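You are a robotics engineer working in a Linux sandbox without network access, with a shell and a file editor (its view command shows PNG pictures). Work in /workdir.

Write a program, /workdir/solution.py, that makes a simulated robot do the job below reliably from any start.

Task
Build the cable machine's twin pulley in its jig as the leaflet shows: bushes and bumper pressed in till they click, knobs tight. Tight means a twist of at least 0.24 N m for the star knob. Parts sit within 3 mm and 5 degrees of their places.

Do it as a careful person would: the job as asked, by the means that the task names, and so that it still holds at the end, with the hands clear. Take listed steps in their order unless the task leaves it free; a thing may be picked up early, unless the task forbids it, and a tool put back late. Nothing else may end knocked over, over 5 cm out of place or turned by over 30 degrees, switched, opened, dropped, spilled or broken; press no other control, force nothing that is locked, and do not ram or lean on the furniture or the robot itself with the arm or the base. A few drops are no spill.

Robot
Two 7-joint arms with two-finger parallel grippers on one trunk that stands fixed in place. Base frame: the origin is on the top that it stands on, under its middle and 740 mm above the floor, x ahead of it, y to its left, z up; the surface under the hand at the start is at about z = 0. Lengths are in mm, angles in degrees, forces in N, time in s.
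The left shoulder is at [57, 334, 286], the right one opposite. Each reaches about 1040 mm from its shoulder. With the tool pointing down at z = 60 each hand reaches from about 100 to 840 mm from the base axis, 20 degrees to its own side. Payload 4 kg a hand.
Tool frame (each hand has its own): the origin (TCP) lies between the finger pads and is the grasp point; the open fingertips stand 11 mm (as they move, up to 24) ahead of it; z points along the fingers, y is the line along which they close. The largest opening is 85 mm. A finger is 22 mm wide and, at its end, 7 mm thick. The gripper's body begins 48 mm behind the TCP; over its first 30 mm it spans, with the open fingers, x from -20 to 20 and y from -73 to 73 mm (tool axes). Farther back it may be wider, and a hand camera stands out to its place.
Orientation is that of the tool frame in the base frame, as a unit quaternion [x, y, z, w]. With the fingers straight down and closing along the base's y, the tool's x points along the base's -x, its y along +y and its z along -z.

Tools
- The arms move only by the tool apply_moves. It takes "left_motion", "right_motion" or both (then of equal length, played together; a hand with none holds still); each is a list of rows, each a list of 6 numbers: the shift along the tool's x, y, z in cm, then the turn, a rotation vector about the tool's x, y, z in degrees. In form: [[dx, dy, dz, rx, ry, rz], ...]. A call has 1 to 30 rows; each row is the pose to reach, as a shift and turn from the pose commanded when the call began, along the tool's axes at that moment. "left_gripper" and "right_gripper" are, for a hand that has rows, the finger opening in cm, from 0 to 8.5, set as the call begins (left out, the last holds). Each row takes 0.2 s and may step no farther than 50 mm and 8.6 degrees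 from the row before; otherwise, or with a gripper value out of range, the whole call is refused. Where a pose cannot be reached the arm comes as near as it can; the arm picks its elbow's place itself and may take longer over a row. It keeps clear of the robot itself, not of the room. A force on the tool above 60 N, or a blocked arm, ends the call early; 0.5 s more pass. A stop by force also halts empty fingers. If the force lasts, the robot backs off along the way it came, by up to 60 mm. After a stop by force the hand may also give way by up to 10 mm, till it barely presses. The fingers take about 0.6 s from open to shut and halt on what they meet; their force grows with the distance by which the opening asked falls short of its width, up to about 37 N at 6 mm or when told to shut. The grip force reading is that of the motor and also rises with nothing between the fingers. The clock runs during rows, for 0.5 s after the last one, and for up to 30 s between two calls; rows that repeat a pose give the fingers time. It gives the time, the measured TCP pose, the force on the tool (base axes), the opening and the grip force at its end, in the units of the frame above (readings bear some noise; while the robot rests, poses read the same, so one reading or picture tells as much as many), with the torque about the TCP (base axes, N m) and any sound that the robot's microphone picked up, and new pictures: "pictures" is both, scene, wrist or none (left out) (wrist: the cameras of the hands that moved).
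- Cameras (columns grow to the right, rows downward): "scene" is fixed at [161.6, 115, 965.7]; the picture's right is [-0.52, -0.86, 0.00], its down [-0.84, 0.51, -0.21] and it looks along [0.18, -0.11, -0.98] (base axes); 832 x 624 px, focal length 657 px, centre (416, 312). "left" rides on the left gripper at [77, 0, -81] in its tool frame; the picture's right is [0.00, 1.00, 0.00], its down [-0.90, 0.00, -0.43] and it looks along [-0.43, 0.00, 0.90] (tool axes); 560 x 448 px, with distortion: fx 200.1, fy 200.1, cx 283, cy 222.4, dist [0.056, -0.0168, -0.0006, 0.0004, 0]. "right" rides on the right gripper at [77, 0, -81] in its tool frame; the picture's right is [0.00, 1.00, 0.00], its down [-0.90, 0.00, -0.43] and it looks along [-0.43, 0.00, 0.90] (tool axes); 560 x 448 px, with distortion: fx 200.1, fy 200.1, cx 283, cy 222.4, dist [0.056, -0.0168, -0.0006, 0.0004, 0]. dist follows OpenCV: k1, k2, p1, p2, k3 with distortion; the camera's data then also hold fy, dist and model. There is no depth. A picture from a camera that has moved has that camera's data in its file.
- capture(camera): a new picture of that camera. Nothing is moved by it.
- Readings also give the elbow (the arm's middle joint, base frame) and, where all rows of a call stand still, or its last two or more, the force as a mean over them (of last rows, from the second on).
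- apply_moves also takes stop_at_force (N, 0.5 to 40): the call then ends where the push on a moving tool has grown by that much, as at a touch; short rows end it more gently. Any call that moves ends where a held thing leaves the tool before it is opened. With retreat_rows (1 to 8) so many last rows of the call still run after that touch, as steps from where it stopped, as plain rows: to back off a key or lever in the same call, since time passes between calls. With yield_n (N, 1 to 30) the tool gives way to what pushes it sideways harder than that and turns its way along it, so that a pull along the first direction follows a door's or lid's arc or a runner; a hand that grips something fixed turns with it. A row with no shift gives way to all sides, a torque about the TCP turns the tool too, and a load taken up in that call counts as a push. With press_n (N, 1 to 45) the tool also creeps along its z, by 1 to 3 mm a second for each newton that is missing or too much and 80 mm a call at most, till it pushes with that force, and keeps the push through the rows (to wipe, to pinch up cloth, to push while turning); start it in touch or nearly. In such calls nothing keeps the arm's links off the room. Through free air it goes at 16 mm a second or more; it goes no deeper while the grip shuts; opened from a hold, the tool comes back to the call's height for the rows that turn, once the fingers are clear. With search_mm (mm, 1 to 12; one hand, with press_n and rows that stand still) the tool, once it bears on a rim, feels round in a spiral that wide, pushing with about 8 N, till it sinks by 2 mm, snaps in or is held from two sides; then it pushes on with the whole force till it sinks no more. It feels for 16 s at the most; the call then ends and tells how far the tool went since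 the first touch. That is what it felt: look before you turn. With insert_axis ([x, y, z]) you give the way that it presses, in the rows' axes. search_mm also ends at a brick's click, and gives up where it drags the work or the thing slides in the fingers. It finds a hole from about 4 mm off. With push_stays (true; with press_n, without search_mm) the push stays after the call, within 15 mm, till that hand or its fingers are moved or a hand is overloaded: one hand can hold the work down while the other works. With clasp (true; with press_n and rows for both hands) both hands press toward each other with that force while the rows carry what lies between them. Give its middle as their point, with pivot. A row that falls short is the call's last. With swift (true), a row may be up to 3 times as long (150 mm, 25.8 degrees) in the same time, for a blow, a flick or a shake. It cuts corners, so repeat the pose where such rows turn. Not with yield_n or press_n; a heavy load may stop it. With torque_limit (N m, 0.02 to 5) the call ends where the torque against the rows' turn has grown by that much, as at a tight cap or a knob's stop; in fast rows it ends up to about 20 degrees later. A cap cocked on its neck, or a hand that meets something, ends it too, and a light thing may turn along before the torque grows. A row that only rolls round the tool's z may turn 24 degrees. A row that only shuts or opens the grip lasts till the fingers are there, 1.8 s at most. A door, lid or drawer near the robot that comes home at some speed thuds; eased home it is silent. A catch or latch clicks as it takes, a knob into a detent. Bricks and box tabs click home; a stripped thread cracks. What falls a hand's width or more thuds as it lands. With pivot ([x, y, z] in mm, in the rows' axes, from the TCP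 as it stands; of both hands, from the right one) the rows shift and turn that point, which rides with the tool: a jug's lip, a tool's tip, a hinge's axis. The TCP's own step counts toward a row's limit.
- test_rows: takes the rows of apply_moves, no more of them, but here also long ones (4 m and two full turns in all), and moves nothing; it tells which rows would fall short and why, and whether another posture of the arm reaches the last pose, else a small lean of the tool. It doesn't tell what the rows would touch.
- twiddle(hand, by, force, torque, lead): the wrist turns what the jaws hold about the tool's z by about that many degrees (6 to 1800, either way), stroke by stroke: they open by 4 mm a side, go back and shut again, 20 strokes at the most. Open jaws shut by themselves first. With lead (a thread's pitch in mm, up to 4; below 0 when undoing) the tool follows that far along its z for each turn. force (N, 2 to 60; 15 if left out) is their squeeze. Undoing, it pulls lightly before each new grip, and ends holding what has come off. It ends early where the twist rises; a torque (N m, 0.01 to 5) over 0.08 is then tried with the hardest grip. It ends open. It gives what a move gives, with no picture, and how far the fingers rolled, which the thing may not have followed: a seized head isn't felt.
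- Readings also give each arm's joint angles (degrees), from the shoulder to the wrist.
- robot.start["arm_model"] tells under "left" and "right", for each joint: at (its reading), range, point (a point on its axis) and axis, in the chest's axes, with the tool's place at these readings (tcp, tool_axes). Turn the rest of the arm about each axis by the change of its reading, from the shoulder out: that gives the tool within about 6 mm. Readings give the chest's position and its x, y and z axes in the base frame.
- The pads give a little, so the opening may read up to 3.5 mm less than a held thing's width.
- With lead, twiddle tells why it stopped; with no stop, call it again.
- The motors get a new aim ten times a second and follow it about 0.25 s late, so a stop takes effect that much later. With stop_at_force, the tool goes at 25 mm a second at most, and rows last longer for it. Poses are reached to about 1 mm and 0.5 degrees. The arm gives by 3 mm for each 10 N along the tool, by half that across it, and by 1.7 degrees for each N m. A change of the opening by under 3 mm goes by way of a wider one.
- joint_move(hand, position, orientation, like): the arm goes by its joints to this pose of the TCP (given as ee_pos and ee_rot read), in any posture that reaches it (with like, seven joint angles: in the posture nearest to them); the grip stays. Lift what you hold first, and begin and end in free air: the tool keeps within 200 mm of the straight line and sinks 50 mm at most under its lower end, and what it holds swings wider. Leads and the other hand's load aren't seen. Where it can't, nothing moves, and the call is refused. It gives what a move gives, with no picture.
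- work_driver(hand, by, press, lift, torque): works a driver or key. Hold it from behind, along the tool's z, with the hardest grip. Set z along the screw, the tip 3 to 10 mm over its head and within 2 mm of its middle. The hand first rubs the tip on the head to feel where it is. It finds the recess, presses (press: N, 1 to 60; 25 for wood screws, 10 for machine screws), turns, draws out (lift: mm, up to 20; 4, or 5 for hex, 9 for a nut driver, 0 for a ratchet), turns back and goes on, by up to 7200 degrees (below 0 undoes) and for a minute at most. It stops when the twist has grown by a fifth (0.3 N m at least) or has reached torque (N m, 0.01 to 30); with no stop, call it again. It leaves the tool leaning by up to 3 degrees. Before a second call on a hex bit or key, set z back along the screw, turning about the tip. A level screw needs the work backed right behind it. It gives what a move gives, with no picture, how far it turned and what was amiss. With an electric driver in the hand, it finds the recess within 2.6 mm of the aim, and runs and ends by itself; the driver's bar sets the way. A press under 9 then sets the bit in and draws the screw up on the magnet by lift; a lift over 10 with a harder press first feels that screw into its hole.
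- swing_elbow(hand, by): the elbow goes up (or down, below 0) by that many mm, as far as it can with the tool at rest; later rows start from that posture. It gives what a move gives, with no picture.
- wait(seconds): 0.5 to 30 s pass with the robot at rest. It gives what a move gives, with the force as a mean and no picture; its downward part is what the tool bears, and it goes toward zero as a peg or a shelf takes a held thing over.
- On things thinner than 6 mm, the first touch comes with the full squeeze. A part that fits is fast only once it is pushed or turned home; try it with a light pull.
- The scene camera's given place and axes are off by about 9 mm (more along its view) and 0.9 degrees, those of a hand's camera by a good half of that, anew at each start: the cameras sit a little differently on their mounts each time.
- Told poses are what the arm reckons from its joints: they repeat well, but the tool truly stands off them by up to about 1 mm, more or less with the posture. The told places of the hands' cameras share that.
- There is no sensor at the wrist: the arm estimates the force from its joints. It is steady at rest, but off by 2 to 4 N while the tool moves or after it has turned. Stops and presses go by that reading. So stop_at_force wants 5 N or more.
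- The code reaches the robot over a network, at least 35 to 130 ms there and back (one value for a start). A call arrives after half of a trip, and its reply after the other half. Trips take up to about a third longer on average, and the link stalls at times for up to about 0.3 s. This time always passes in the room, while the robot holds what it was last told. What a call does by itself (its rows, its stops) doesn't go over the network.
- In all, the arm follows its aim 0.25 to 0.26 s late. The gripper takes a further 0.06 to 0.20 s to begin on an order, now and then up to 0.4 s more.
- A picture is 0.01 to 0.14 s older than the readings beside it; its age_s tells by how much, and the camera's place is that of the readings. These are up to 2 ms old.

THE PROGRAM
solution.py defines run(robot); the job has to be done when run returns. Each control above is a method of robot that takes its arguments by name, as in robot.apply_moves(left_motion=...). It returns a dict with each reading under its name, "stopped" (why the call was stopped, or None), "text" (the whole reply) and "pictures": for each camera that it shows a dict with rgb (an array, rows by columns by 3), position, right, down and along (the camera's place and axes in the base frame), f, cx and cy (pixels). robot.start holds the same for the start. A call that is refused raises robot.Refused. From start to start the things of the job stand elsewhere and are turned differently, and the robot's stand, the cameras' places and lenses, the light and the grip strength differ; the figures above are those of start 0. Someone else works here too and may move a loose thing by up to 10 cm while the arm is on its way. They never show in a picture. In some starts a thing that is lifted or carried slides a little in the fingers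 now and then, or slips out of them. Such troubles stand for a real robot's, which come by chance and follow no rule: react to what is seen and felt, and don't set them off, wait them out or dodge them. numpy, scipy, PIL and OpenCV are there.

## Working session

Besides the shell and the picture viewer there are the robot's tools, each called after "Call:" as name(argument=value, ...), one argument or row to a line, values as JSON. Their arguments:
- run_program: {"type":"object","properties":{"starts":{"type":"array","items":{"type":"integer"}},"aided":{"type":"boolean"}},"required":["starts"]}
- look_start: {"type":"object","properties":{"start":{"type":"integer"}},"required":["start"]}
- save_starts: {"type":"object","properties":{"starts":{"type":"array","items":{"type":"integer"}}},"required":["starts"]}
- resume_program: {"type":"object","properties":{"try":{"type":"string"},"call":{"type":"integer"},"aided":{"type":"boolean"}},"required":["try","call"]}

Start 0 reads:
time_s: 0.0
left_ee_pos: [471.4, 269.1, 334.8]
left_ee_rot: [0.001, 1.0, -0.001, -0.001]
left_ft_force: [0.0, 0.0, 0.0]
left_ft_torque: [0.0, 0.0, 0.0]
left_opening: 85.3
left_finger_force: 0.1
left_joint angles: [-33.3, 26.2, -64.9, 82.9, 23.5, 85.7, 149.1]
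left_elbow: [205.8, 436.8, 666.0]
right_ee_pos: [432.2, -157.7, 325.3]
right_ee_rot: [0.001, 1.0, 0.0, 0.0]
right_ft_force: [0.0, 0.0, 0.0]
right_ft_torque: [0.0, 0.0, 0.0]
right_opening: 85.3
right_finger_force: 0.0
right_joint angles: [-6.3, 18.8, -43.1, 85.9, 12.9, 80.4, 142.5]
right_elbow: [189.9, -352.0, 686.0]
chest position: [-0.1, -0.0, 285.9]
chest axes: [[1.0, 0.0, 0.0], [0.0, 1.0, 0.0], [0.0, 0.0, 1.0]]
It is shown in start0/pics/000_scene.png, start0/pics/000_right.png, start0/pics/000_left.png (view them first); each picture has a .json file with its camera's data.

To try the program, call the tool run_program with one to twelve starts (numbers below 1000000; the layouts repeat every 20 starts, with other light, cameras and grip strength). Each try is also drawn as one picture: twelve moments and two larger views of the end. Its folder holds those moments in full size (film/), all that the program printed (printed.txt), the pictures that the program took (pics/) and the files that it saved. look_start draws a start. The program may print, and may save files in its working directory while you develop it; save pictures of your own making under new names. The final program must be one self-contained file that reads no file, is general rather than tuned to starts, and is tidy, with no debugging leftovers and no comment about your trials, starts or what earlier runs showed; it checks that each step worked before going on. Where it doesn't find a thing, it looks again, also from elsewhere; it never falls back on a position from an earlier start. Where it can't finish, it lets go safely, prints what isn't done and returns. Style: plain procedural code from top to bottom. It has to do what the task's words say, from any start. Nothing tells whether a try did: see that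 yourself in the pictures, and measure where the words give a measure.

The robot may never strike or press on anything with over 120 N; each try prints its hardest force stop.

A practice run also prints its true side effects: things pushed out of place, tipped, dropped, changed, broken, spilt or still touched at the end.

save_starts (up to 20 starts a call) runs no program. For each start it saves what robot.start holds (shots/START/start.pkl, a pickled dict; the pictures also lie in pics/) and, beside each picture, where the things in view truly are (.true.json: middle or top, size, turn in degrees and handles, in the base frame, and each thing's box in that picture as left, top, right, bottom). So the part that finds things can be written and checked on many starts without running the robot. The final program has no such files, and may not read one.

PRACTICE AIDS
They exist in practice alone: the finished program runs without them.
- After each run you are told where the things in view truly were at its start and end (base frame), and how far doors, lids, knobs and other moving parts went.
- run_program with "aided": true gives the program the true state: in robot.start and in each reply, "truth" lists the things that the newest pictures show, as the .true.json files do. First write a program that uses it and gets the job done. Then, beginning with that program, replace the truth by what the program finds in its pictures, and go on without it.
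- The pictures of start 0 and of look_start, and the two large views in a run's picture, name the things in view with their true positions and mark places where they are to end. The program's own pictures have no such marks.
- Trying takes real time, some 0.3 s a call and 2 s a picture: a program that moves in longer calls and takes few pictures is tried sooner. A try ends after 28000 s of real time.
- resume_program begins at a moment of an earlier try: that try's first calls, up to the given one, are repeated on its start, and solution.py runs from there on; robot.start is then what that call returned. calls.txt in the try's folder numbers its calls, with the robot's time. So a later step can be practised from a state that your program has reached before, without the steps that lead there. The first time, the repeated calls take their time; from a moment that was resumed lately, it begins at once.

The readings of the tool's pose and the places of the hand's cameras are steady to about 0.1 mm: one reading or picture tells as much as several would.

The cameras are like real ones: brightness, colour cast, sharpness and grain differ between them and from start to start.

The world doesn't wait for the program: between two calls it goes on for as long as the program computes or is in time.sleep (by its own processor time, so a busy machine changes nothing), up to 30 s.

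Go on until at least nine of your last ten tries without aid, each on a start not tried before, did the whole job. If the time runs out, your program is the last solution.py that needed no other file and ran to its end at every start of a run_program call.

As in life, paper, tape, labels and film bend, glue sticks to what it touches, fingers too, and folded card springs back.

```bash
cd /workdir; ls -laR . | head -50; cat start0/pics/*.json; nproc; python3 --version; python3 -c "import cv2, scipy, numpy; print(cv2.__version__, scipy.__version__, numpy.__version__)"
```

```text
.:
total 16
drwxr-xr-x  4 agent agent 4096 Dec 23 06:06 .
drwxr-xr-x 22 root  root  4096 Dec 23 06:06 ..
drwxr-xr-x  2 agent agent 4096 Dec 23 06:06 pics
drwxr-xr-x  3 agent agent 4096 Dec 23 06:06 start0

./pics:
total 8
drwxr-xr-x 2 agent agent 4096 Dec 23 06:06 .
drwxr-xr-x 4 agent agent 4096 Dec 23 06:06 ..

./start0:
total 12
drwxr-xr-x 3 agent agent 4096 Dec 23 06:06 .
drwxr-xr-x 4 agent agent 4096 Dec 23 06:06 ..
drwxr-xr-x 2 agent agent 4096 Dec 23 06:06 pics

./start0/pics:
total 1372
drwxr-xr-x 2 agent agent   4096 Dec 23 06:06 .
drwxr-xr-x 3 agent agent   4096 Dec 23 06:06 ..
-rw-r--r-- 1 agent agent    272 Jan  1  1970 000_left.json
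-rw-r--r-- 1 agent agent 315298 Jan  1  1970 000_left.png
-rw-r--r-- 1 agent agent    269 Jan  1  1970 000_right.json
-rw-r--r-- 1 agent agent 406300 Jan  1  1970 000_right.png
-rw-r--r-- 1 agent agent    196 Jan  1  1970 000_scene.json
-rw-r--r-- 1 agent agent 655693 Jan  1  1970 000_scene.png
{"position": [394.9, 269.3, 417.1], "right": [0.0012, 1.0, -0.0021], "down": [0.9036, -0.0002, 0.4282], "along": [0.4282, -0.0024, -0.9036], "f": 200.1, "cx": 283.0, "cy": 222.4, "fy": 200.1, "dist": [0.056, -0.0168, -0.0006, 0.0004, 0], "model": "radial", "age_s": 0.039}{"position": [354.4, -157.0, 406.9], "right": [0.0011, 1.0, -0.0004], "down": [0.9029, -0.0008, 0.43], "along": [0.43, -0.0008, -0.9029], "f": 200.1, "cx": 283.0, "cy": 222.4, "fy": 200.1, "dist": [0.056, -0.0168, -0.0006, 0.0004, 0], "model": "radial", "age_s": 0.031}{"position": [161.6, 115.0, 965.7], "right": [-0.5184, -0.8551, 0.0], "down": [-0.8359, 0.5068, -0.2107], "along": [0.1802, -0.1092, -0.9776], "f": 657.1, "cx": 416.0, "cy": 312.0, "age_s": 0.047}2
Python 3.13.15
4.12.0 1.16.1 2.3.5
```

View /workdir/start0/pics/000_scene.png

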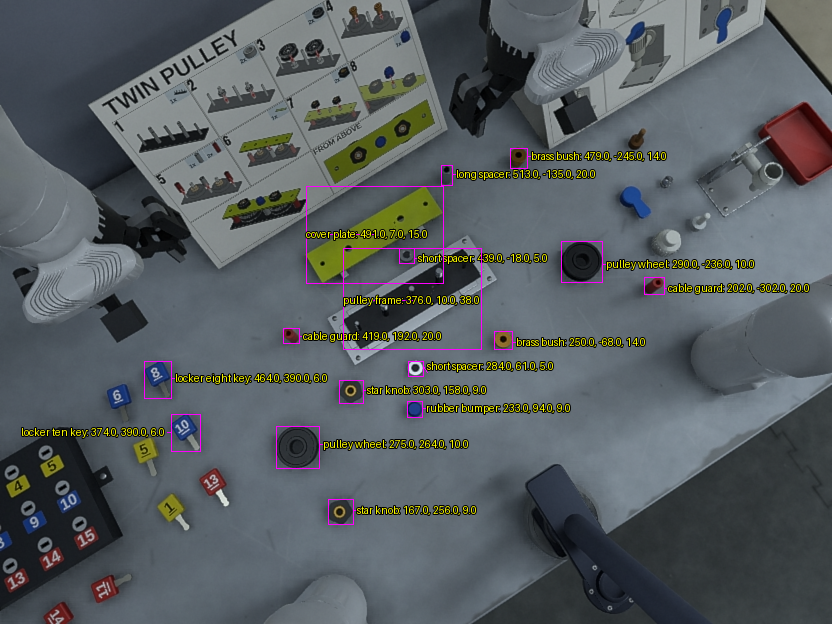

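View /workdir/start0/pics/000_right.png

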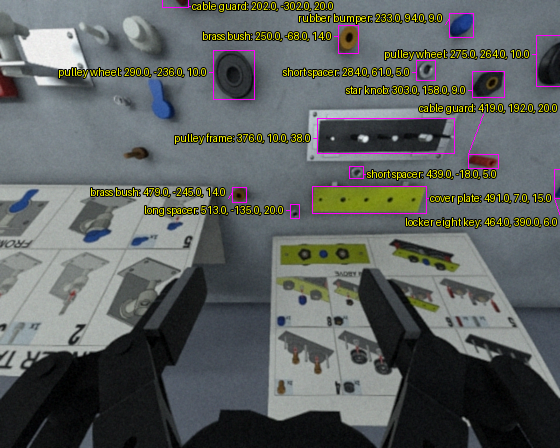

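View /workdir/start0/pics/000_left.png

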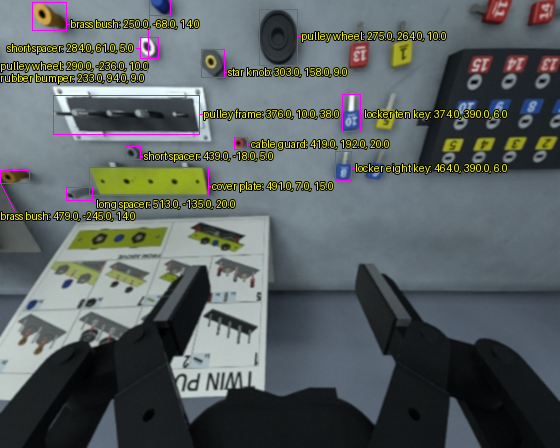

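Call:
save_starts(
  starts=[0,1,2,3,4,5,6,7,8,9,10,11,12,13,14,15,16,17,18,19],
)

```text
shots/0: start.pkl, pics/000_scene.true.json, pics/000_right.true.json, pics/000_left.true.json
shots/1: start.pkl, pics/000_scene.true.json, pics/000_right.true.json, pics/000_left.true.json
shots/2: start.pkl, pics/000_scene.true.json, pics/000_right.true.json, pics/000_left.true.json
shots/3: start.pkl, pics/000_scene.true.json, pics/000_right.true.json, pics/000_left.true.json
shots/4: start.pkl, pics/000_scene.true.json, pics/000_right.true.json, pics/000_left.true.json
shots/5: start.pkl, pics/000_scene.true.json, pics/000_right.true.json, pics/000_left.true.json
shots/6: start.pkl, pics/000_scene.true.json, pics/000_right.true.json, pics/000_left.true.json
shots/7: start.pkl, pics/000_scene.true.json, pics/000_right.true.json, pics/000_left.true.json
shots/8: start.pkl, pics/000_scene.true.json, pics/000_right.true.json, pics/000_left.true.json
shots/9: start.pkl, pics/000_scene.true.json, pics/000_right.true.json, pics/000_left.true.json
shots/10: start.pkl, pics/000_scene.true.json, pics/000_right.true.json, pics/000_left.true.json
shots/11: start.pkl, pics/000_scene.true.json, pics/000_right.true.json, pics/000_left.true.json
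shots/12: start.pkl, pics/000_scene.true.json, pics/000_right.true.json, pics/000_left.true.json
shots/13: start.pkl, pics/000_scene.true.json, pics/000_right.true.json, pics/000_left.true.json
shots/14: start.pkl, pics/000_scene.true.json, pics/000_right.true.json, pics/000_left.true.json
shots/15: start.pkl, pics/000_scene.true.json, pics/000_right.true.json, pics/000_left.true.json
shots/16: start.pkl, pics/000_scene.true.json, pics/000_right.true.json, pics/000_left.true.json
shots/17: start.pkl, pics/000_scene.true.json, pics/000_right.true.json, pics/000_left.true.json
shots/18: start.pkl, pics/000_scene.true.json, pics/000_right.true.json, pics/000_left.true.json
shots/19: start.pkl, pics/000_scene.true.json, pics/000_right.true.json, pics/000_left.true.json
```

```bash
cd /workdir; ls -R shots | head -40; cat shots/0/pics/*scene.true.json
```

```text
shots:
0
1
10
11
12
13
14
15
16
17
18
19
2
3
4
5
6
7
8
9

shots/0:
pics
start.pkl

shots/0/pics:
000_left.json
000_left.png
000_left.true.json
000_right.json
000_right.png
000_right.true.json
000_scene.json
000_scene.png
000_scene.true.json

shots/1:
pics
start.pkl
{"time_s": 0.0, "things": [{"name": "short spacer", "centre": [439.0, -18.0, 5.0], "size": [22.0, 21.0, 10.0], "yaw": 80.0, "tilt": 0, "foot_top_z": [0.0, 10.0], "box": [399, 248, 414, 263]}, {"name": "pulley wheel", "centre": [275.0, 264.0, 10.0], "size": [58.0, 57.0, 20.0], "yaw": 68.0, "tilt": 0, "foot_top_z": [0.0, 20.0], "box": [276, 426, 319, 468]}, {"name": "cable guard", "centre": [419.0, 192.0, 20.0], "size": [16.0, 15.0, 39.0], "yaw": 159.0, "tilt": 0, "foot_top_z": [0.0, 39.0], "box": [283, 328, 299, 343]}, {"name": "short spacer", "centre": [284.0, 61.0, 5.0], "size": [22.0, 21.0, 10.0], "yaw": -29.0, "tilt": 0, "foot_top_z": [0.0, 10.0], "box":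 [408, 361, 423, 376]}, {"name": "pulley wheel", "centre": [290.0, -236.0, 10.0], "size": [58.0, 57.0, 20.0], "yaw": 27.0, "tilt": 0, "foot_top_z": [0.0, 20.0], "box": [561, 241, 602, 282]}, {"name": "cable guard", "centre": [202.0, -302.0, 20.0], "size": [16.0, 15.0, 39.0], "yaw": -155.0, "tilt": 0, "foot_top_z": [0.0, 39.0], "box": [644, 277, 664, 294]}, {"name": "long spacer", "centre": [513.0, -135.0, 20.0], "size": [16.0, 15.0, 39.0], "yaw": 155.0, "tilt": 0, "foot_top_z": [0.0, 39.0], "box": [441, 165, 452, 185]}, {"name": "cover plate", "centre": [491.0, 7.0, 15.0], "size": [212.0, 52.0, 5.0], "yaw": -90.0, "tilt": 0, "foot_top_z": [12.0, 17.0], "box": [306, 186, 443, 283]}, {"name": "brass bush", "centre": [250.0, -68.0, 14.0], "size": [25.0, 24.0, 28.0], "yaw": -29.0, "tilt": 0, "foot_top_z": [0.0, 28.0], "box": [494, 331, 512, 349]}, {"name": "star knob", "centre": [303.0, 158.0, 9.0], "size": [33.0, 31.0, 18.0], "yaw": 142.0, "tilt": 0, "foot_top_z": [0.0, 18.0], "box": [339, 380, 363, 403]}, {"name": "brass bush", "centre": [479.0, -245.0, 14.0], "size": [25.0, 24.0, 28.0], "yaw": -62.0, "tilt": 0, "foot_top_z": [0.0, 28.0], "box": [510, 148, 527, 168]}, {"name": "star knob", "centre": [167.0, 256.0, 9.0], "size": [33.0, 31.0, 18.0], "yaw": -53.0, "tilt": 0, "foot_top_z": [0.0, 18.0], "box": [328, 499, 353, 524]}, {"name": "rubber bumper", "centre": [233.0, 94.0, 9.0], "size": [22.0, 22.0, 18.0], "yaw": 171.0, "tilt": 0, "foot_top_z": [0.0, 18.0], "box": [407, 401, 422, 417]}, {"name": "locker eight key", "centre": [464.0, 390.0, 6.0], "size": [28.0, 12.0, 54.0], "yaw": -92.0, "tilt": 90, "foot_top_z": [0.0, 12.0], "box": [144, 361, 171, 398]}, {"name": "pulley frame", "centre": [376.0, 10.0, 38.0], "size": [212.0, 52.0, 66.0], "yaw": -90.0, "tilt": 0, "foot_top_z":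 [5.0, 71.0], "box": [343, 248, 481, 349]}, {"name": "locker ten key", "centre": [374.0, 390.0, 6.0], "size": [28.0, 12.0, 54.0], "yaw": -85.0, "tilt": 90, "foot_top_z": [0.0, 12.0], "box": [171, 414, 200, 451]}]}
```

```bash
cd /workdir; python3 -c "
import pickle,json
s=pickle.load(open('shots/0/start.pkl','rb'))
for k,v in s.items():
    if k=='pictures':
        for c,p in v.items(): print(c,{a:(b.shape if a=='rgb' else b) for a,b in p.items()})
    else: print(k,v)
for i in range(20):
    T={}
    for c in ['scene','left','right']:
        for t in json.load(open(f'shots/{i}/pics/000_{c}.true.json'))['things']:
            T[(t['name'],tuple(t['centre']))]=t
    s=pickle.load(open(f'shots/{i}/start.pkl','rb'))
    print('---',i,s['left_ee_pos'],s['right_ee_pos'],s['pictures']['scene']['position'], len(json.load(open(f'shots/{i}/pics/000_scene.true.json'))['things']))
    for k in sorted(T): print('  ',k[0],T[k]['centre'],T[k]['size'],T[k]['yaw'],T[k]['tilt'])
" > /tmp/o.txt; head -150 /tmp/o.txt
```

```text
stopped None
text time_s: 0.0
left_ee_pos: [471.4, 269.1, 334.8]
left_ee_rot: [0.001, 1.0, -0.001, -0.001]
left_ft_force: [0.0, 0.0, 0.0]
left_ft_torque: [0.0, 0.0, 0.0]
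left_opening: 85.3
left_finger_force: 0.1
left_joint angles: [-33.3, 26.2, -64.9, 82.9, 23.5, 85.7, 149.1]
left_elbow: [205.8, 436.8, 666.0]
right_ee_pos: [432.2, -157.7, 325.3]
right_ee_rot: [0.001, 1.0, 0.0, 0.0]
right_ft_force: [0.0, 0.0, 0.0]
right_ft_torque: [0.0, 0.0, 0.0]
right_opening: 85.3
right_finger_force: 0.0
right_joint angles: [-6.3, 18.8, -43.1, 85.9, 12.9, 80.4, 142.5]
right_elbow: [189.9, -352.0, 686.0]
chest position: [-0.1, -0.0, 285.9]
chest axes: [[1.0, 0.0, 0.0], [0.0, 1.0, 0.0], [0.0, 0.0, 1.0]]
time_s 0.0
left_ee_pos [471.4, 269.1, 334.8]
left_ee_rot [0.001, 1.0, -0.001, -0.001]
left_ft_force [0.0, 0.0, 0.0]
left_ft_torque [0.0, 0.0, 0.0]
left_opening 85.3
left_finger_force 0.1
left_joint angles [-33.3, 26.2, -64.9, 82.9, 23.5, 85.7, 149.1]
left_elbow [205.8, 436.8, 666.0]
right_ee_pos [432.2, -157.7, 325.3]
right_ee_rot [0.001, 1.0, 0.0, 0.0]
right_ft_force [0.0, 0.0, 0.0]
right_ft_torque [0.0, 0.0, 0.0]
right_opening 85.3
right_finger_force 0.0
right_joint angles [-6.3, 18.8, -43.1, 85.9, 12.9, 80.4, 142.5]
right_elbow [189.9, -352.0, 686.0]
chest position [-0.1, -0.0, 285.9]
chest axes [[1.0, 0.0, 0.0], [0.0, 1.0, 0.0], [0.0, 0.0, 1.0]]
scene {'position': array([161.6, 115. , 965.7]), 'right': array([-0.5184, -0.8551,  0.    ]), 'down': array([-0.8359,  0.5068, -0.2107]), 'along': array([ 0.1802, -0.1092, -0.9776]), 'f': 657.1, 'cx': 416.0, 'cy': 312.0, 'age_s': 0.047, 'rgb': (624, 832, 3)}
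right {'position': array([ 354.4, -157. ,  406.9]), 'right': array([ 1.1e-03,  1.0e+00, -4.0e-04]), 'down': array([ 9.029e-01, -8.000e-04,  4.300e-01]), 'along': array([ 4.300e-01, -8.000e-04, -9.029e-01]), 'f': 200.1, 'cx': 283.0, 'cy': 222.4, 'fy': 200.1, 'dist': array([ 0.056 , -0.0168, -0.0006,  0.0004,  0.    ]), 'model': 'radial', 'age_s': 0.031, 'rgb': (448, 560, 3)}
left {'position': array([394.9, 269.3, 417.1]), 'right': array([ 0.0012,  1.    , -0.0021]), 'down': array([ 9.036e-01, -2.000e-04,  4.282e-01]), 'along': array([ 0.4282, -0.0024, -0.9036]), 'f': 200.1, 'cx': 283.0, 'cy': 222.4, 'fy': 200.1, 'dist': array([ 0.056 , -0.0168, -0.0006,  0.0004,  0.    ]), 'model': 'radial', 'age_s': 0.039, 'rgb': (448, 560, 3)}
arm_model {'left': {'at': [-33.26, 26.23, -64.86, 82.95, 23.54, 85.66, 149.05], 'range': [[-175.0, 175.0], [-126.0, 126.0], [-175.0, 175.0], [2.0, 145.0], [-175.0, 175.0], [-117.0, 117.0], [-175.0, 175.0]], 'point': [[60.0, 330.0, -128.3], [57.1, 334.5, 0.0], [131.3, 390.8, 188.7], [206.2, 436.7, 380.0], [381.5, 324.5, 366.7], [471.9, 269.9, 358.6], [471.5, 269.5, 191.1]], 'axis': [[0.0, 0.0, -1.0], [-0.5485, 0.8362, 0.0], [0.3696, 0.2424, 0.897], [0.446, 0.8006, -0.4001], [0.8544, -0.514, -0.0763], [0.5154, 0.857, -0.0021], [-0.0015, -0.0015, -1.0]], 'slides': [False, False, False, False, False, False, False], 'tcp': [471.3, 269.3, 49.1], 'tool_axes': [[-1.0, 0.0013, 0.0015], [0.0013, 1.0, -0.0015], [-0.0015, -0.0015, -1.0]]}, 'right': {'at': [-6.35, 18.77, -43.14, 85.9, 12.87, 80.38, 142.51], 'range': [[-175.0, 175.0], [-126.0, 126.0], [-175.0, 175.0], [2.0, 145.0], [-175.0, 175.0], [-117.0, 117.0], [-175.0, 175.0]], 'point': [[60.0, -330.0, -128.3], [59.4, -335.3, 0.0], [126.0, -349.2, 199.2], [189.6, -351.6, 399.8], [349.3, -221.6, 366.5], [432.1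, -158.0, 348.9], [432.1, -157.7, 181.4]], 'axis': [[0.0, 0.0, 1.0], [0.1105, 0.9939, 0.0], [-0.3197, 0.0356, -0.9468], [-0.5629, 0.7967, 0.22], [-0.7831, -0.5992, 0.1665], [-0.6076, 0.7942, 0.0004], [-0.0002, -0.0006, 1.0]], 'slides': [False, False, False, False, False, False, False], 'tcp': [432.1, -157.6, 39.4], 'tool_axes': [[-1.0, 0.0013, -0.0002], [0.0013, 1.0, 0.0006], [0.0002, 0.0006, -1.0]]}}
--- 0 [471.4, 269.1, 334.8] [432.2, -157.7, 325.3] [161.6 115.  965.7] 16
   brass bush [250.0, -68.0, 14.0] [25.0, 24.0, 28.0] -29.0 0
   brass bush [479.0, -245.0, 14.0] [25.0, 24.0, 28.0] -62.0 0
   cable guard [202.0, -302.0, 20.0] [16.0, 15.0, 39.0] -155.0 0
   cable guard [419.0, 192.0, 20.0] [16.0, 15.0, 39.0] 159.0 0
   cover plate [491.0, 7.0, 15.0] [212.0, 52.0, 5.0] -90.0 0
   locker eight key [464.0, 390.0, 6.0] [28.0, 12.0, 54.0] -92.0 90
   locker ten key [374.0, 390.0, 6.0] [28.0, 12.0, 54.0] -85.0 90
   long spacer [513.0, -135.0, 20.0] [16.0, 15.0, 39.0] 155.0 0
   pulley frame [376.0, 10.0, 38.0] [212.0, 52.0, 66.0] -90.0 0
   pulley wheel [275.0, 264.0, 10.0] [58.0, 57.0, 20.0] 68.0 0
   pulley wheel [290.0, -236.0, 10.0] [58.0, 57.0, 20.0] 27.0 0
   rubber bumper [233.0, 94.0, 9.0] [22.0, 22.0, 18.0] 171.0 0
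   short spacer [284.0, 61.0, 5.0] [22.0, 21.0, 10.0] -29.0 0
   short spacer [439.0, -18.0, 5.0] [22.0, 21.0, 10.0] 80.0 0
   star knob [167.0, 256.0, 9.0] [33.0, 31.0, 18.0] -53.0 0
   star knob [303.0, 158.0, 9.0] [33.0, 31.0, 18.0] 142.0 0
--- 1 [469.4, 273.6, 245.4] [426.9, -170.2, 292.8] [-16.2 -23.7 956.3] 16
   brass bush [204.0, 229.0, 14.0] [25.0, 24.0, 28.0] 176.0 0
   brass bush [220.0, -216.0, 14.0] [25.0, 24.0, 28.0] 144.0 0
   cable guard [99.0, -23.0, 20.0] [16.0, 15.0, 39.0] -133.0 0
   cable guard [134.0, 200.0, 20.0] [16.0, 15.0, 39.0] 122.0 0
   cover plate [436.0, 10.0, 15.0] [212.0, 52.0, 5.0] -90.0 0
   locker eight key [414.0, 390.0, 6.0] [28.0, 12.0, 54.0] -92.0 90
   locker six key [414.0, 454.0, 6.0] [28.0, 12.0, 54.0] -100.0 90
   locker ten key [324.0, 390.0, 6.0] [28.0, 12.0, 54.0] -85.0 90
   long spacer [362.0, 192.0, 20.0] [16.0, 15.0, 39.0] -121.0 0
   pulley wheel [168.0, 14.0, 10.0] [58.0, 57.0, 20.0] 29.0 0
   pulley wheel [429.0, 185.0, 10.0] [58.0, 57.0, 20.0] 156.0 0
   rubber bumper [194.0, -126.0, 9.0] [22.0, 22.0, 18.0] -80.0 0
   short spacer [248.0, 11.0, 5.0] [22.0, 21.0, 10.0] 56.0 0
   short spacer [313.0, -152.0, 5.0] [22.0, 21.0, 10.0] 169.0 0
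   star knob [185.0, 164.0, 9.0] [33.0, 31.0, 18.0] -108.0 0
   star knob [392.0, -184.0, 9.0] [33.0, 31.0, 18.0] 66.0 0
--- 2 [429.6, 163.8, 309.2] [408.2, -210.9, 339.6] [-79.4 454.7 803.9] 16
   brass bush [144.0, -280.0, 14.0] [25.0, 24.0, 28.0] 162.0 0
   brass bush [258.0, 156.0, 14.0] [25.0, 24.0, 28.0] -150.0 0
   cable guard [180.0, -160.0, 20.0] [16.0, 15.0, 39.0] 67.0 0
   cable guard [336.0, -66.0, 20.0] [16.0, 15.0, 39.0] -46.0 0
   cover plate [386.0, -40.0, 15.0] [212.0, 52.0, 5.0] -90.0 0
   locker eight key [364.0, 340.0, 6.0] [28.0, 12.0, 54.0] -92.0 90
   locker ten key [274.0, 340.0, 6.0] [28.0, 12.0, 54.0] -85.0 90
   long spacer [368.0, -245.0, 20.0] [16.0, 15.0, 39.0] 55.0 0
   pulley leaflet [561.0, -62.0, 133.0] [420.0, 193.0, 265.0] -92.0 0
   pulley wheel [182.0, 269.0, 10.0] [58.0, 57.0, 20.0] -37.0 0
   pulley wheel [226.0, -237.0, 10.0] [58.0, 57.0, 20.0] 44.0 0
   rubber bumper [398.0, -187.0, 9.0] [22.0, 22.0, 18.0] -34.0 0
   short spacer [311.0, 173.0, 5.0] [22.0, 21.0, 10.0] 92.0 0
   short spacer [332.0, 23.0, 5.0] [22.0, 21.0, 10.0] -14.0 0
   star knob [136.0, -80.0, 9.0] [33.0, 31.0, 18.0] -124.0 0
   star knob [159.0, 144.0, 9.0] [33.0, 31.0, 18.0] -52.0 0
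--- 3 [443.1, 124.6, 312.9] [477.3, -260.8, 294.8] [-199.8 -510.5  794.3] 16
   brass bush [254.0, 203.0, 14.0] [25.0, 24.0, 28.0] 2.0 0
   brass bush [263.0, -121.0, 14.0] [25.0, 24.0, 28.0] -153.0 0
   cable guard [348.0, 284.0, 20.0] [16.0, 15.0, 39.0] -83.0 0
   cable guard [537.0, -106.0, 20.0] [16.0, 15.0, 39.0] 40.0 0
   cover plate [486.0, 60.0, 15.0] [212.0, 52.0, 5.0] -90.0 0
   long spacer [199.0, 113.0, 20.0] [16.0, 15.0, 39.0] -68.0 0
   pulley leaflet [640.0, 159.0, 133.0] [420.0, 193.0, 265.0] -91.0 0
   pulley wheel [149.0, 254.0, 10.0] [58.0, 57.0, 20.0] -78.0 0
   pulley wheel [401.0, -135.0, 10.0] [58.0, 57.0, 20.0] -146.0 0
   rubber bumper [425.0, -235.0, 9.0] [22.0, 22.0, 18.0] 132.0 0
   short spacer [103.0, -172.0, 5.0] [22.0, 21.0, 10.0] 166.0 0
   short spacer [236.0, -56.0, 5.0] [22.0, 21.0, 10.0] -31.0 0
   star knob [296.0, 61.0, 9.0] [33.0, 31.0, 18.0] -81.0 0
   star knob [460.0, 230.0, 9.0] [33.0, 31.0, 18.0] -173.0 0
   tap leaflet [565.0, -460.0, 133.0] [420.0, 193.0, 265.0] -90.0 0
   worn valve [406.0, -370.0, 24.0] [21.0, 21.0, 47.0] -90.0 0
--- 4 [496.3, 221.3, 302.2] [439.7, -136.0, 276.5] [-57.5 430.8 821.7] 16
   brass bush [238.0, 141.0, 14.0] [25.0, 24.0, 28.0] -143.0 0
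   brass bush [282.0, -14.0, 14.0] [25.0, 24.0, 28.0] -59.0 0
   cable guard [202.0, 298.0, 20.0] [16.0, 15.0, 39.0] 164.0 0
   cable guard [501.0, -100.0, 20.0] [16.0, 15.0, 39.0] 98.0 0
   cover plate [486.0, 60.0, 15.0] [212.0, 52.0, 5.0] -90.0 0
   long spacer [423.0, -173.0, 20.0] [16.0, 15.0, 39.0] 38.0 0
   pulley frame [376.0, 60.0, 38.0] [212.0, 52.0, 66.0] -90.0 0
   pulley leaflet [653.0, 20.0, 133.0] [420.0, 193.0, 265.0] -86.0 0
   pulley wheel [79.0, 186.0, 10.0] [58.0, 57.0, 20.0] 133.0 0
   pulley wheel [245.0, -157.0, 10.0] [58.0, 57.0, 20.0] 24.0 0
   rubber bumper [294.0, 193.0, 9.0] [22.0, 22.0, 18.0] 120.0 0
   short spacer [238.0, 59.0, 5.0] [22.0, 21.0, 10.0] 116.0 0
   short spacer [318.0, -176.0, 5.0] [22.0, 21.0, 10.0] -56.0 0
   star knob [451.0, 252.0, 9.0] [33.0, 31.0, 18.0] -31.0 0
   star knob [464.0, 199.0, 9.0] [33.0, 31.0, 18.0] 178.0 0
   tap lever [323.0, -310.0, 9.0] [29.0, 54.0, 17.0] -90.0 0
--- 5 [477.7, 258.5, 305.1] [504.8, -201.3, 264.9] [-164.6  450.2  766.4] 16
   brass bush [170.0, 89.0, 14.0] [25.0, 24.0, 28.0] -102.0 0
   brass bush [208.0, -324.0, 14.0] [25.0, 24.0, 28.0] 170.0 0
   cable guard [68.0, 217.0, 20.0] [16.0, 15.0, 39.0] 89.0 0
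   cable guard [393.0, 106.0, 20.0] [16.0, 15.0, 39.0] -168.0 0
   cover plate [436.0, -40.0, 15.0] [212.0, 52.0, 5.0] -90.0 0
   locker eight key [414.0, 340.0, 6.0] [28.0, 12.0, 54.0] -92.0 90
   locker six key [414.0, 405.0, 6.0] [28.0, 12.0, 54.0] -100.0 90
   long spacer [450.0, 136.0, 20.0] [16.0, 15.0, 39.0] -174.0 0
   pulley leaflet [623.0, 11.0, 133.0] [420.0, 193.0, 265.0] -90.0 0
   pulley wheel [287.0, -269.0, 10.0] [58.0, 57.0, 20.0] 128.0 0
   pulley wheel [332.0, 204.0, 10.0] [58.0, 57.0, 20.0] -77.0 0
   rubber bumper [392.0, -237.0, 9.0] [22.0, 22.0, 18.0] -168.0 0
   short spacer [161.0, -18.0, 5.0] [22.0, 21.0, 10.0] 127.0 0
   short spacer [232.0, 31.0, 5.0] [22.0, 21.0, 10.0] 113.0 0
   star knob [234.0, 89.0, 9.0] [33.0, 31.0, 18.0] -20.0 0
   star knob [428.0, 247.0, 9.0] [33.0, 31.0, 18.0] 154.0 0
--- 6 [503.1, 207.0, 250.7] [437.6, -140.9, 264.6] [ 90.1 444.7 849.8] 16
   brass bush [320.0, -337.0, 14.0] [25.0, 24.0, 28.0] -175.0 0
   brass bush [358.0, 59.0, 14.0] [25.0, 24.0, 28.0] 51.0 0
   cable guard [325.0, -118.0, 20.0] [16.0, 15.0, 39.0] 132.0 0
   cable guard [385.0, -340.0, 20.0] [16.0, 15.0, 39.0] -92.0 0
```

```bash
cd /workdir; mkdir -p v; python3 -c "
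from PIL import Image
im=Image.open('shots/0/pics/000_scene.png').crop((80,0,460,280)).resize((1520,1120),Image.LANCZOS); im.save('v/a.png')
import numpy as np
for j in range(5):
    W=Image.new('RGB',(1664,1248))
    for k in range(4):
        W.paste(Image.open(f'shots/{j*4+k}/pics/000_scene.png'),((k%2)*832,(k//2)*624))
    W.save(f'v/s{j}.png')
"
```

```text
(no output)
```

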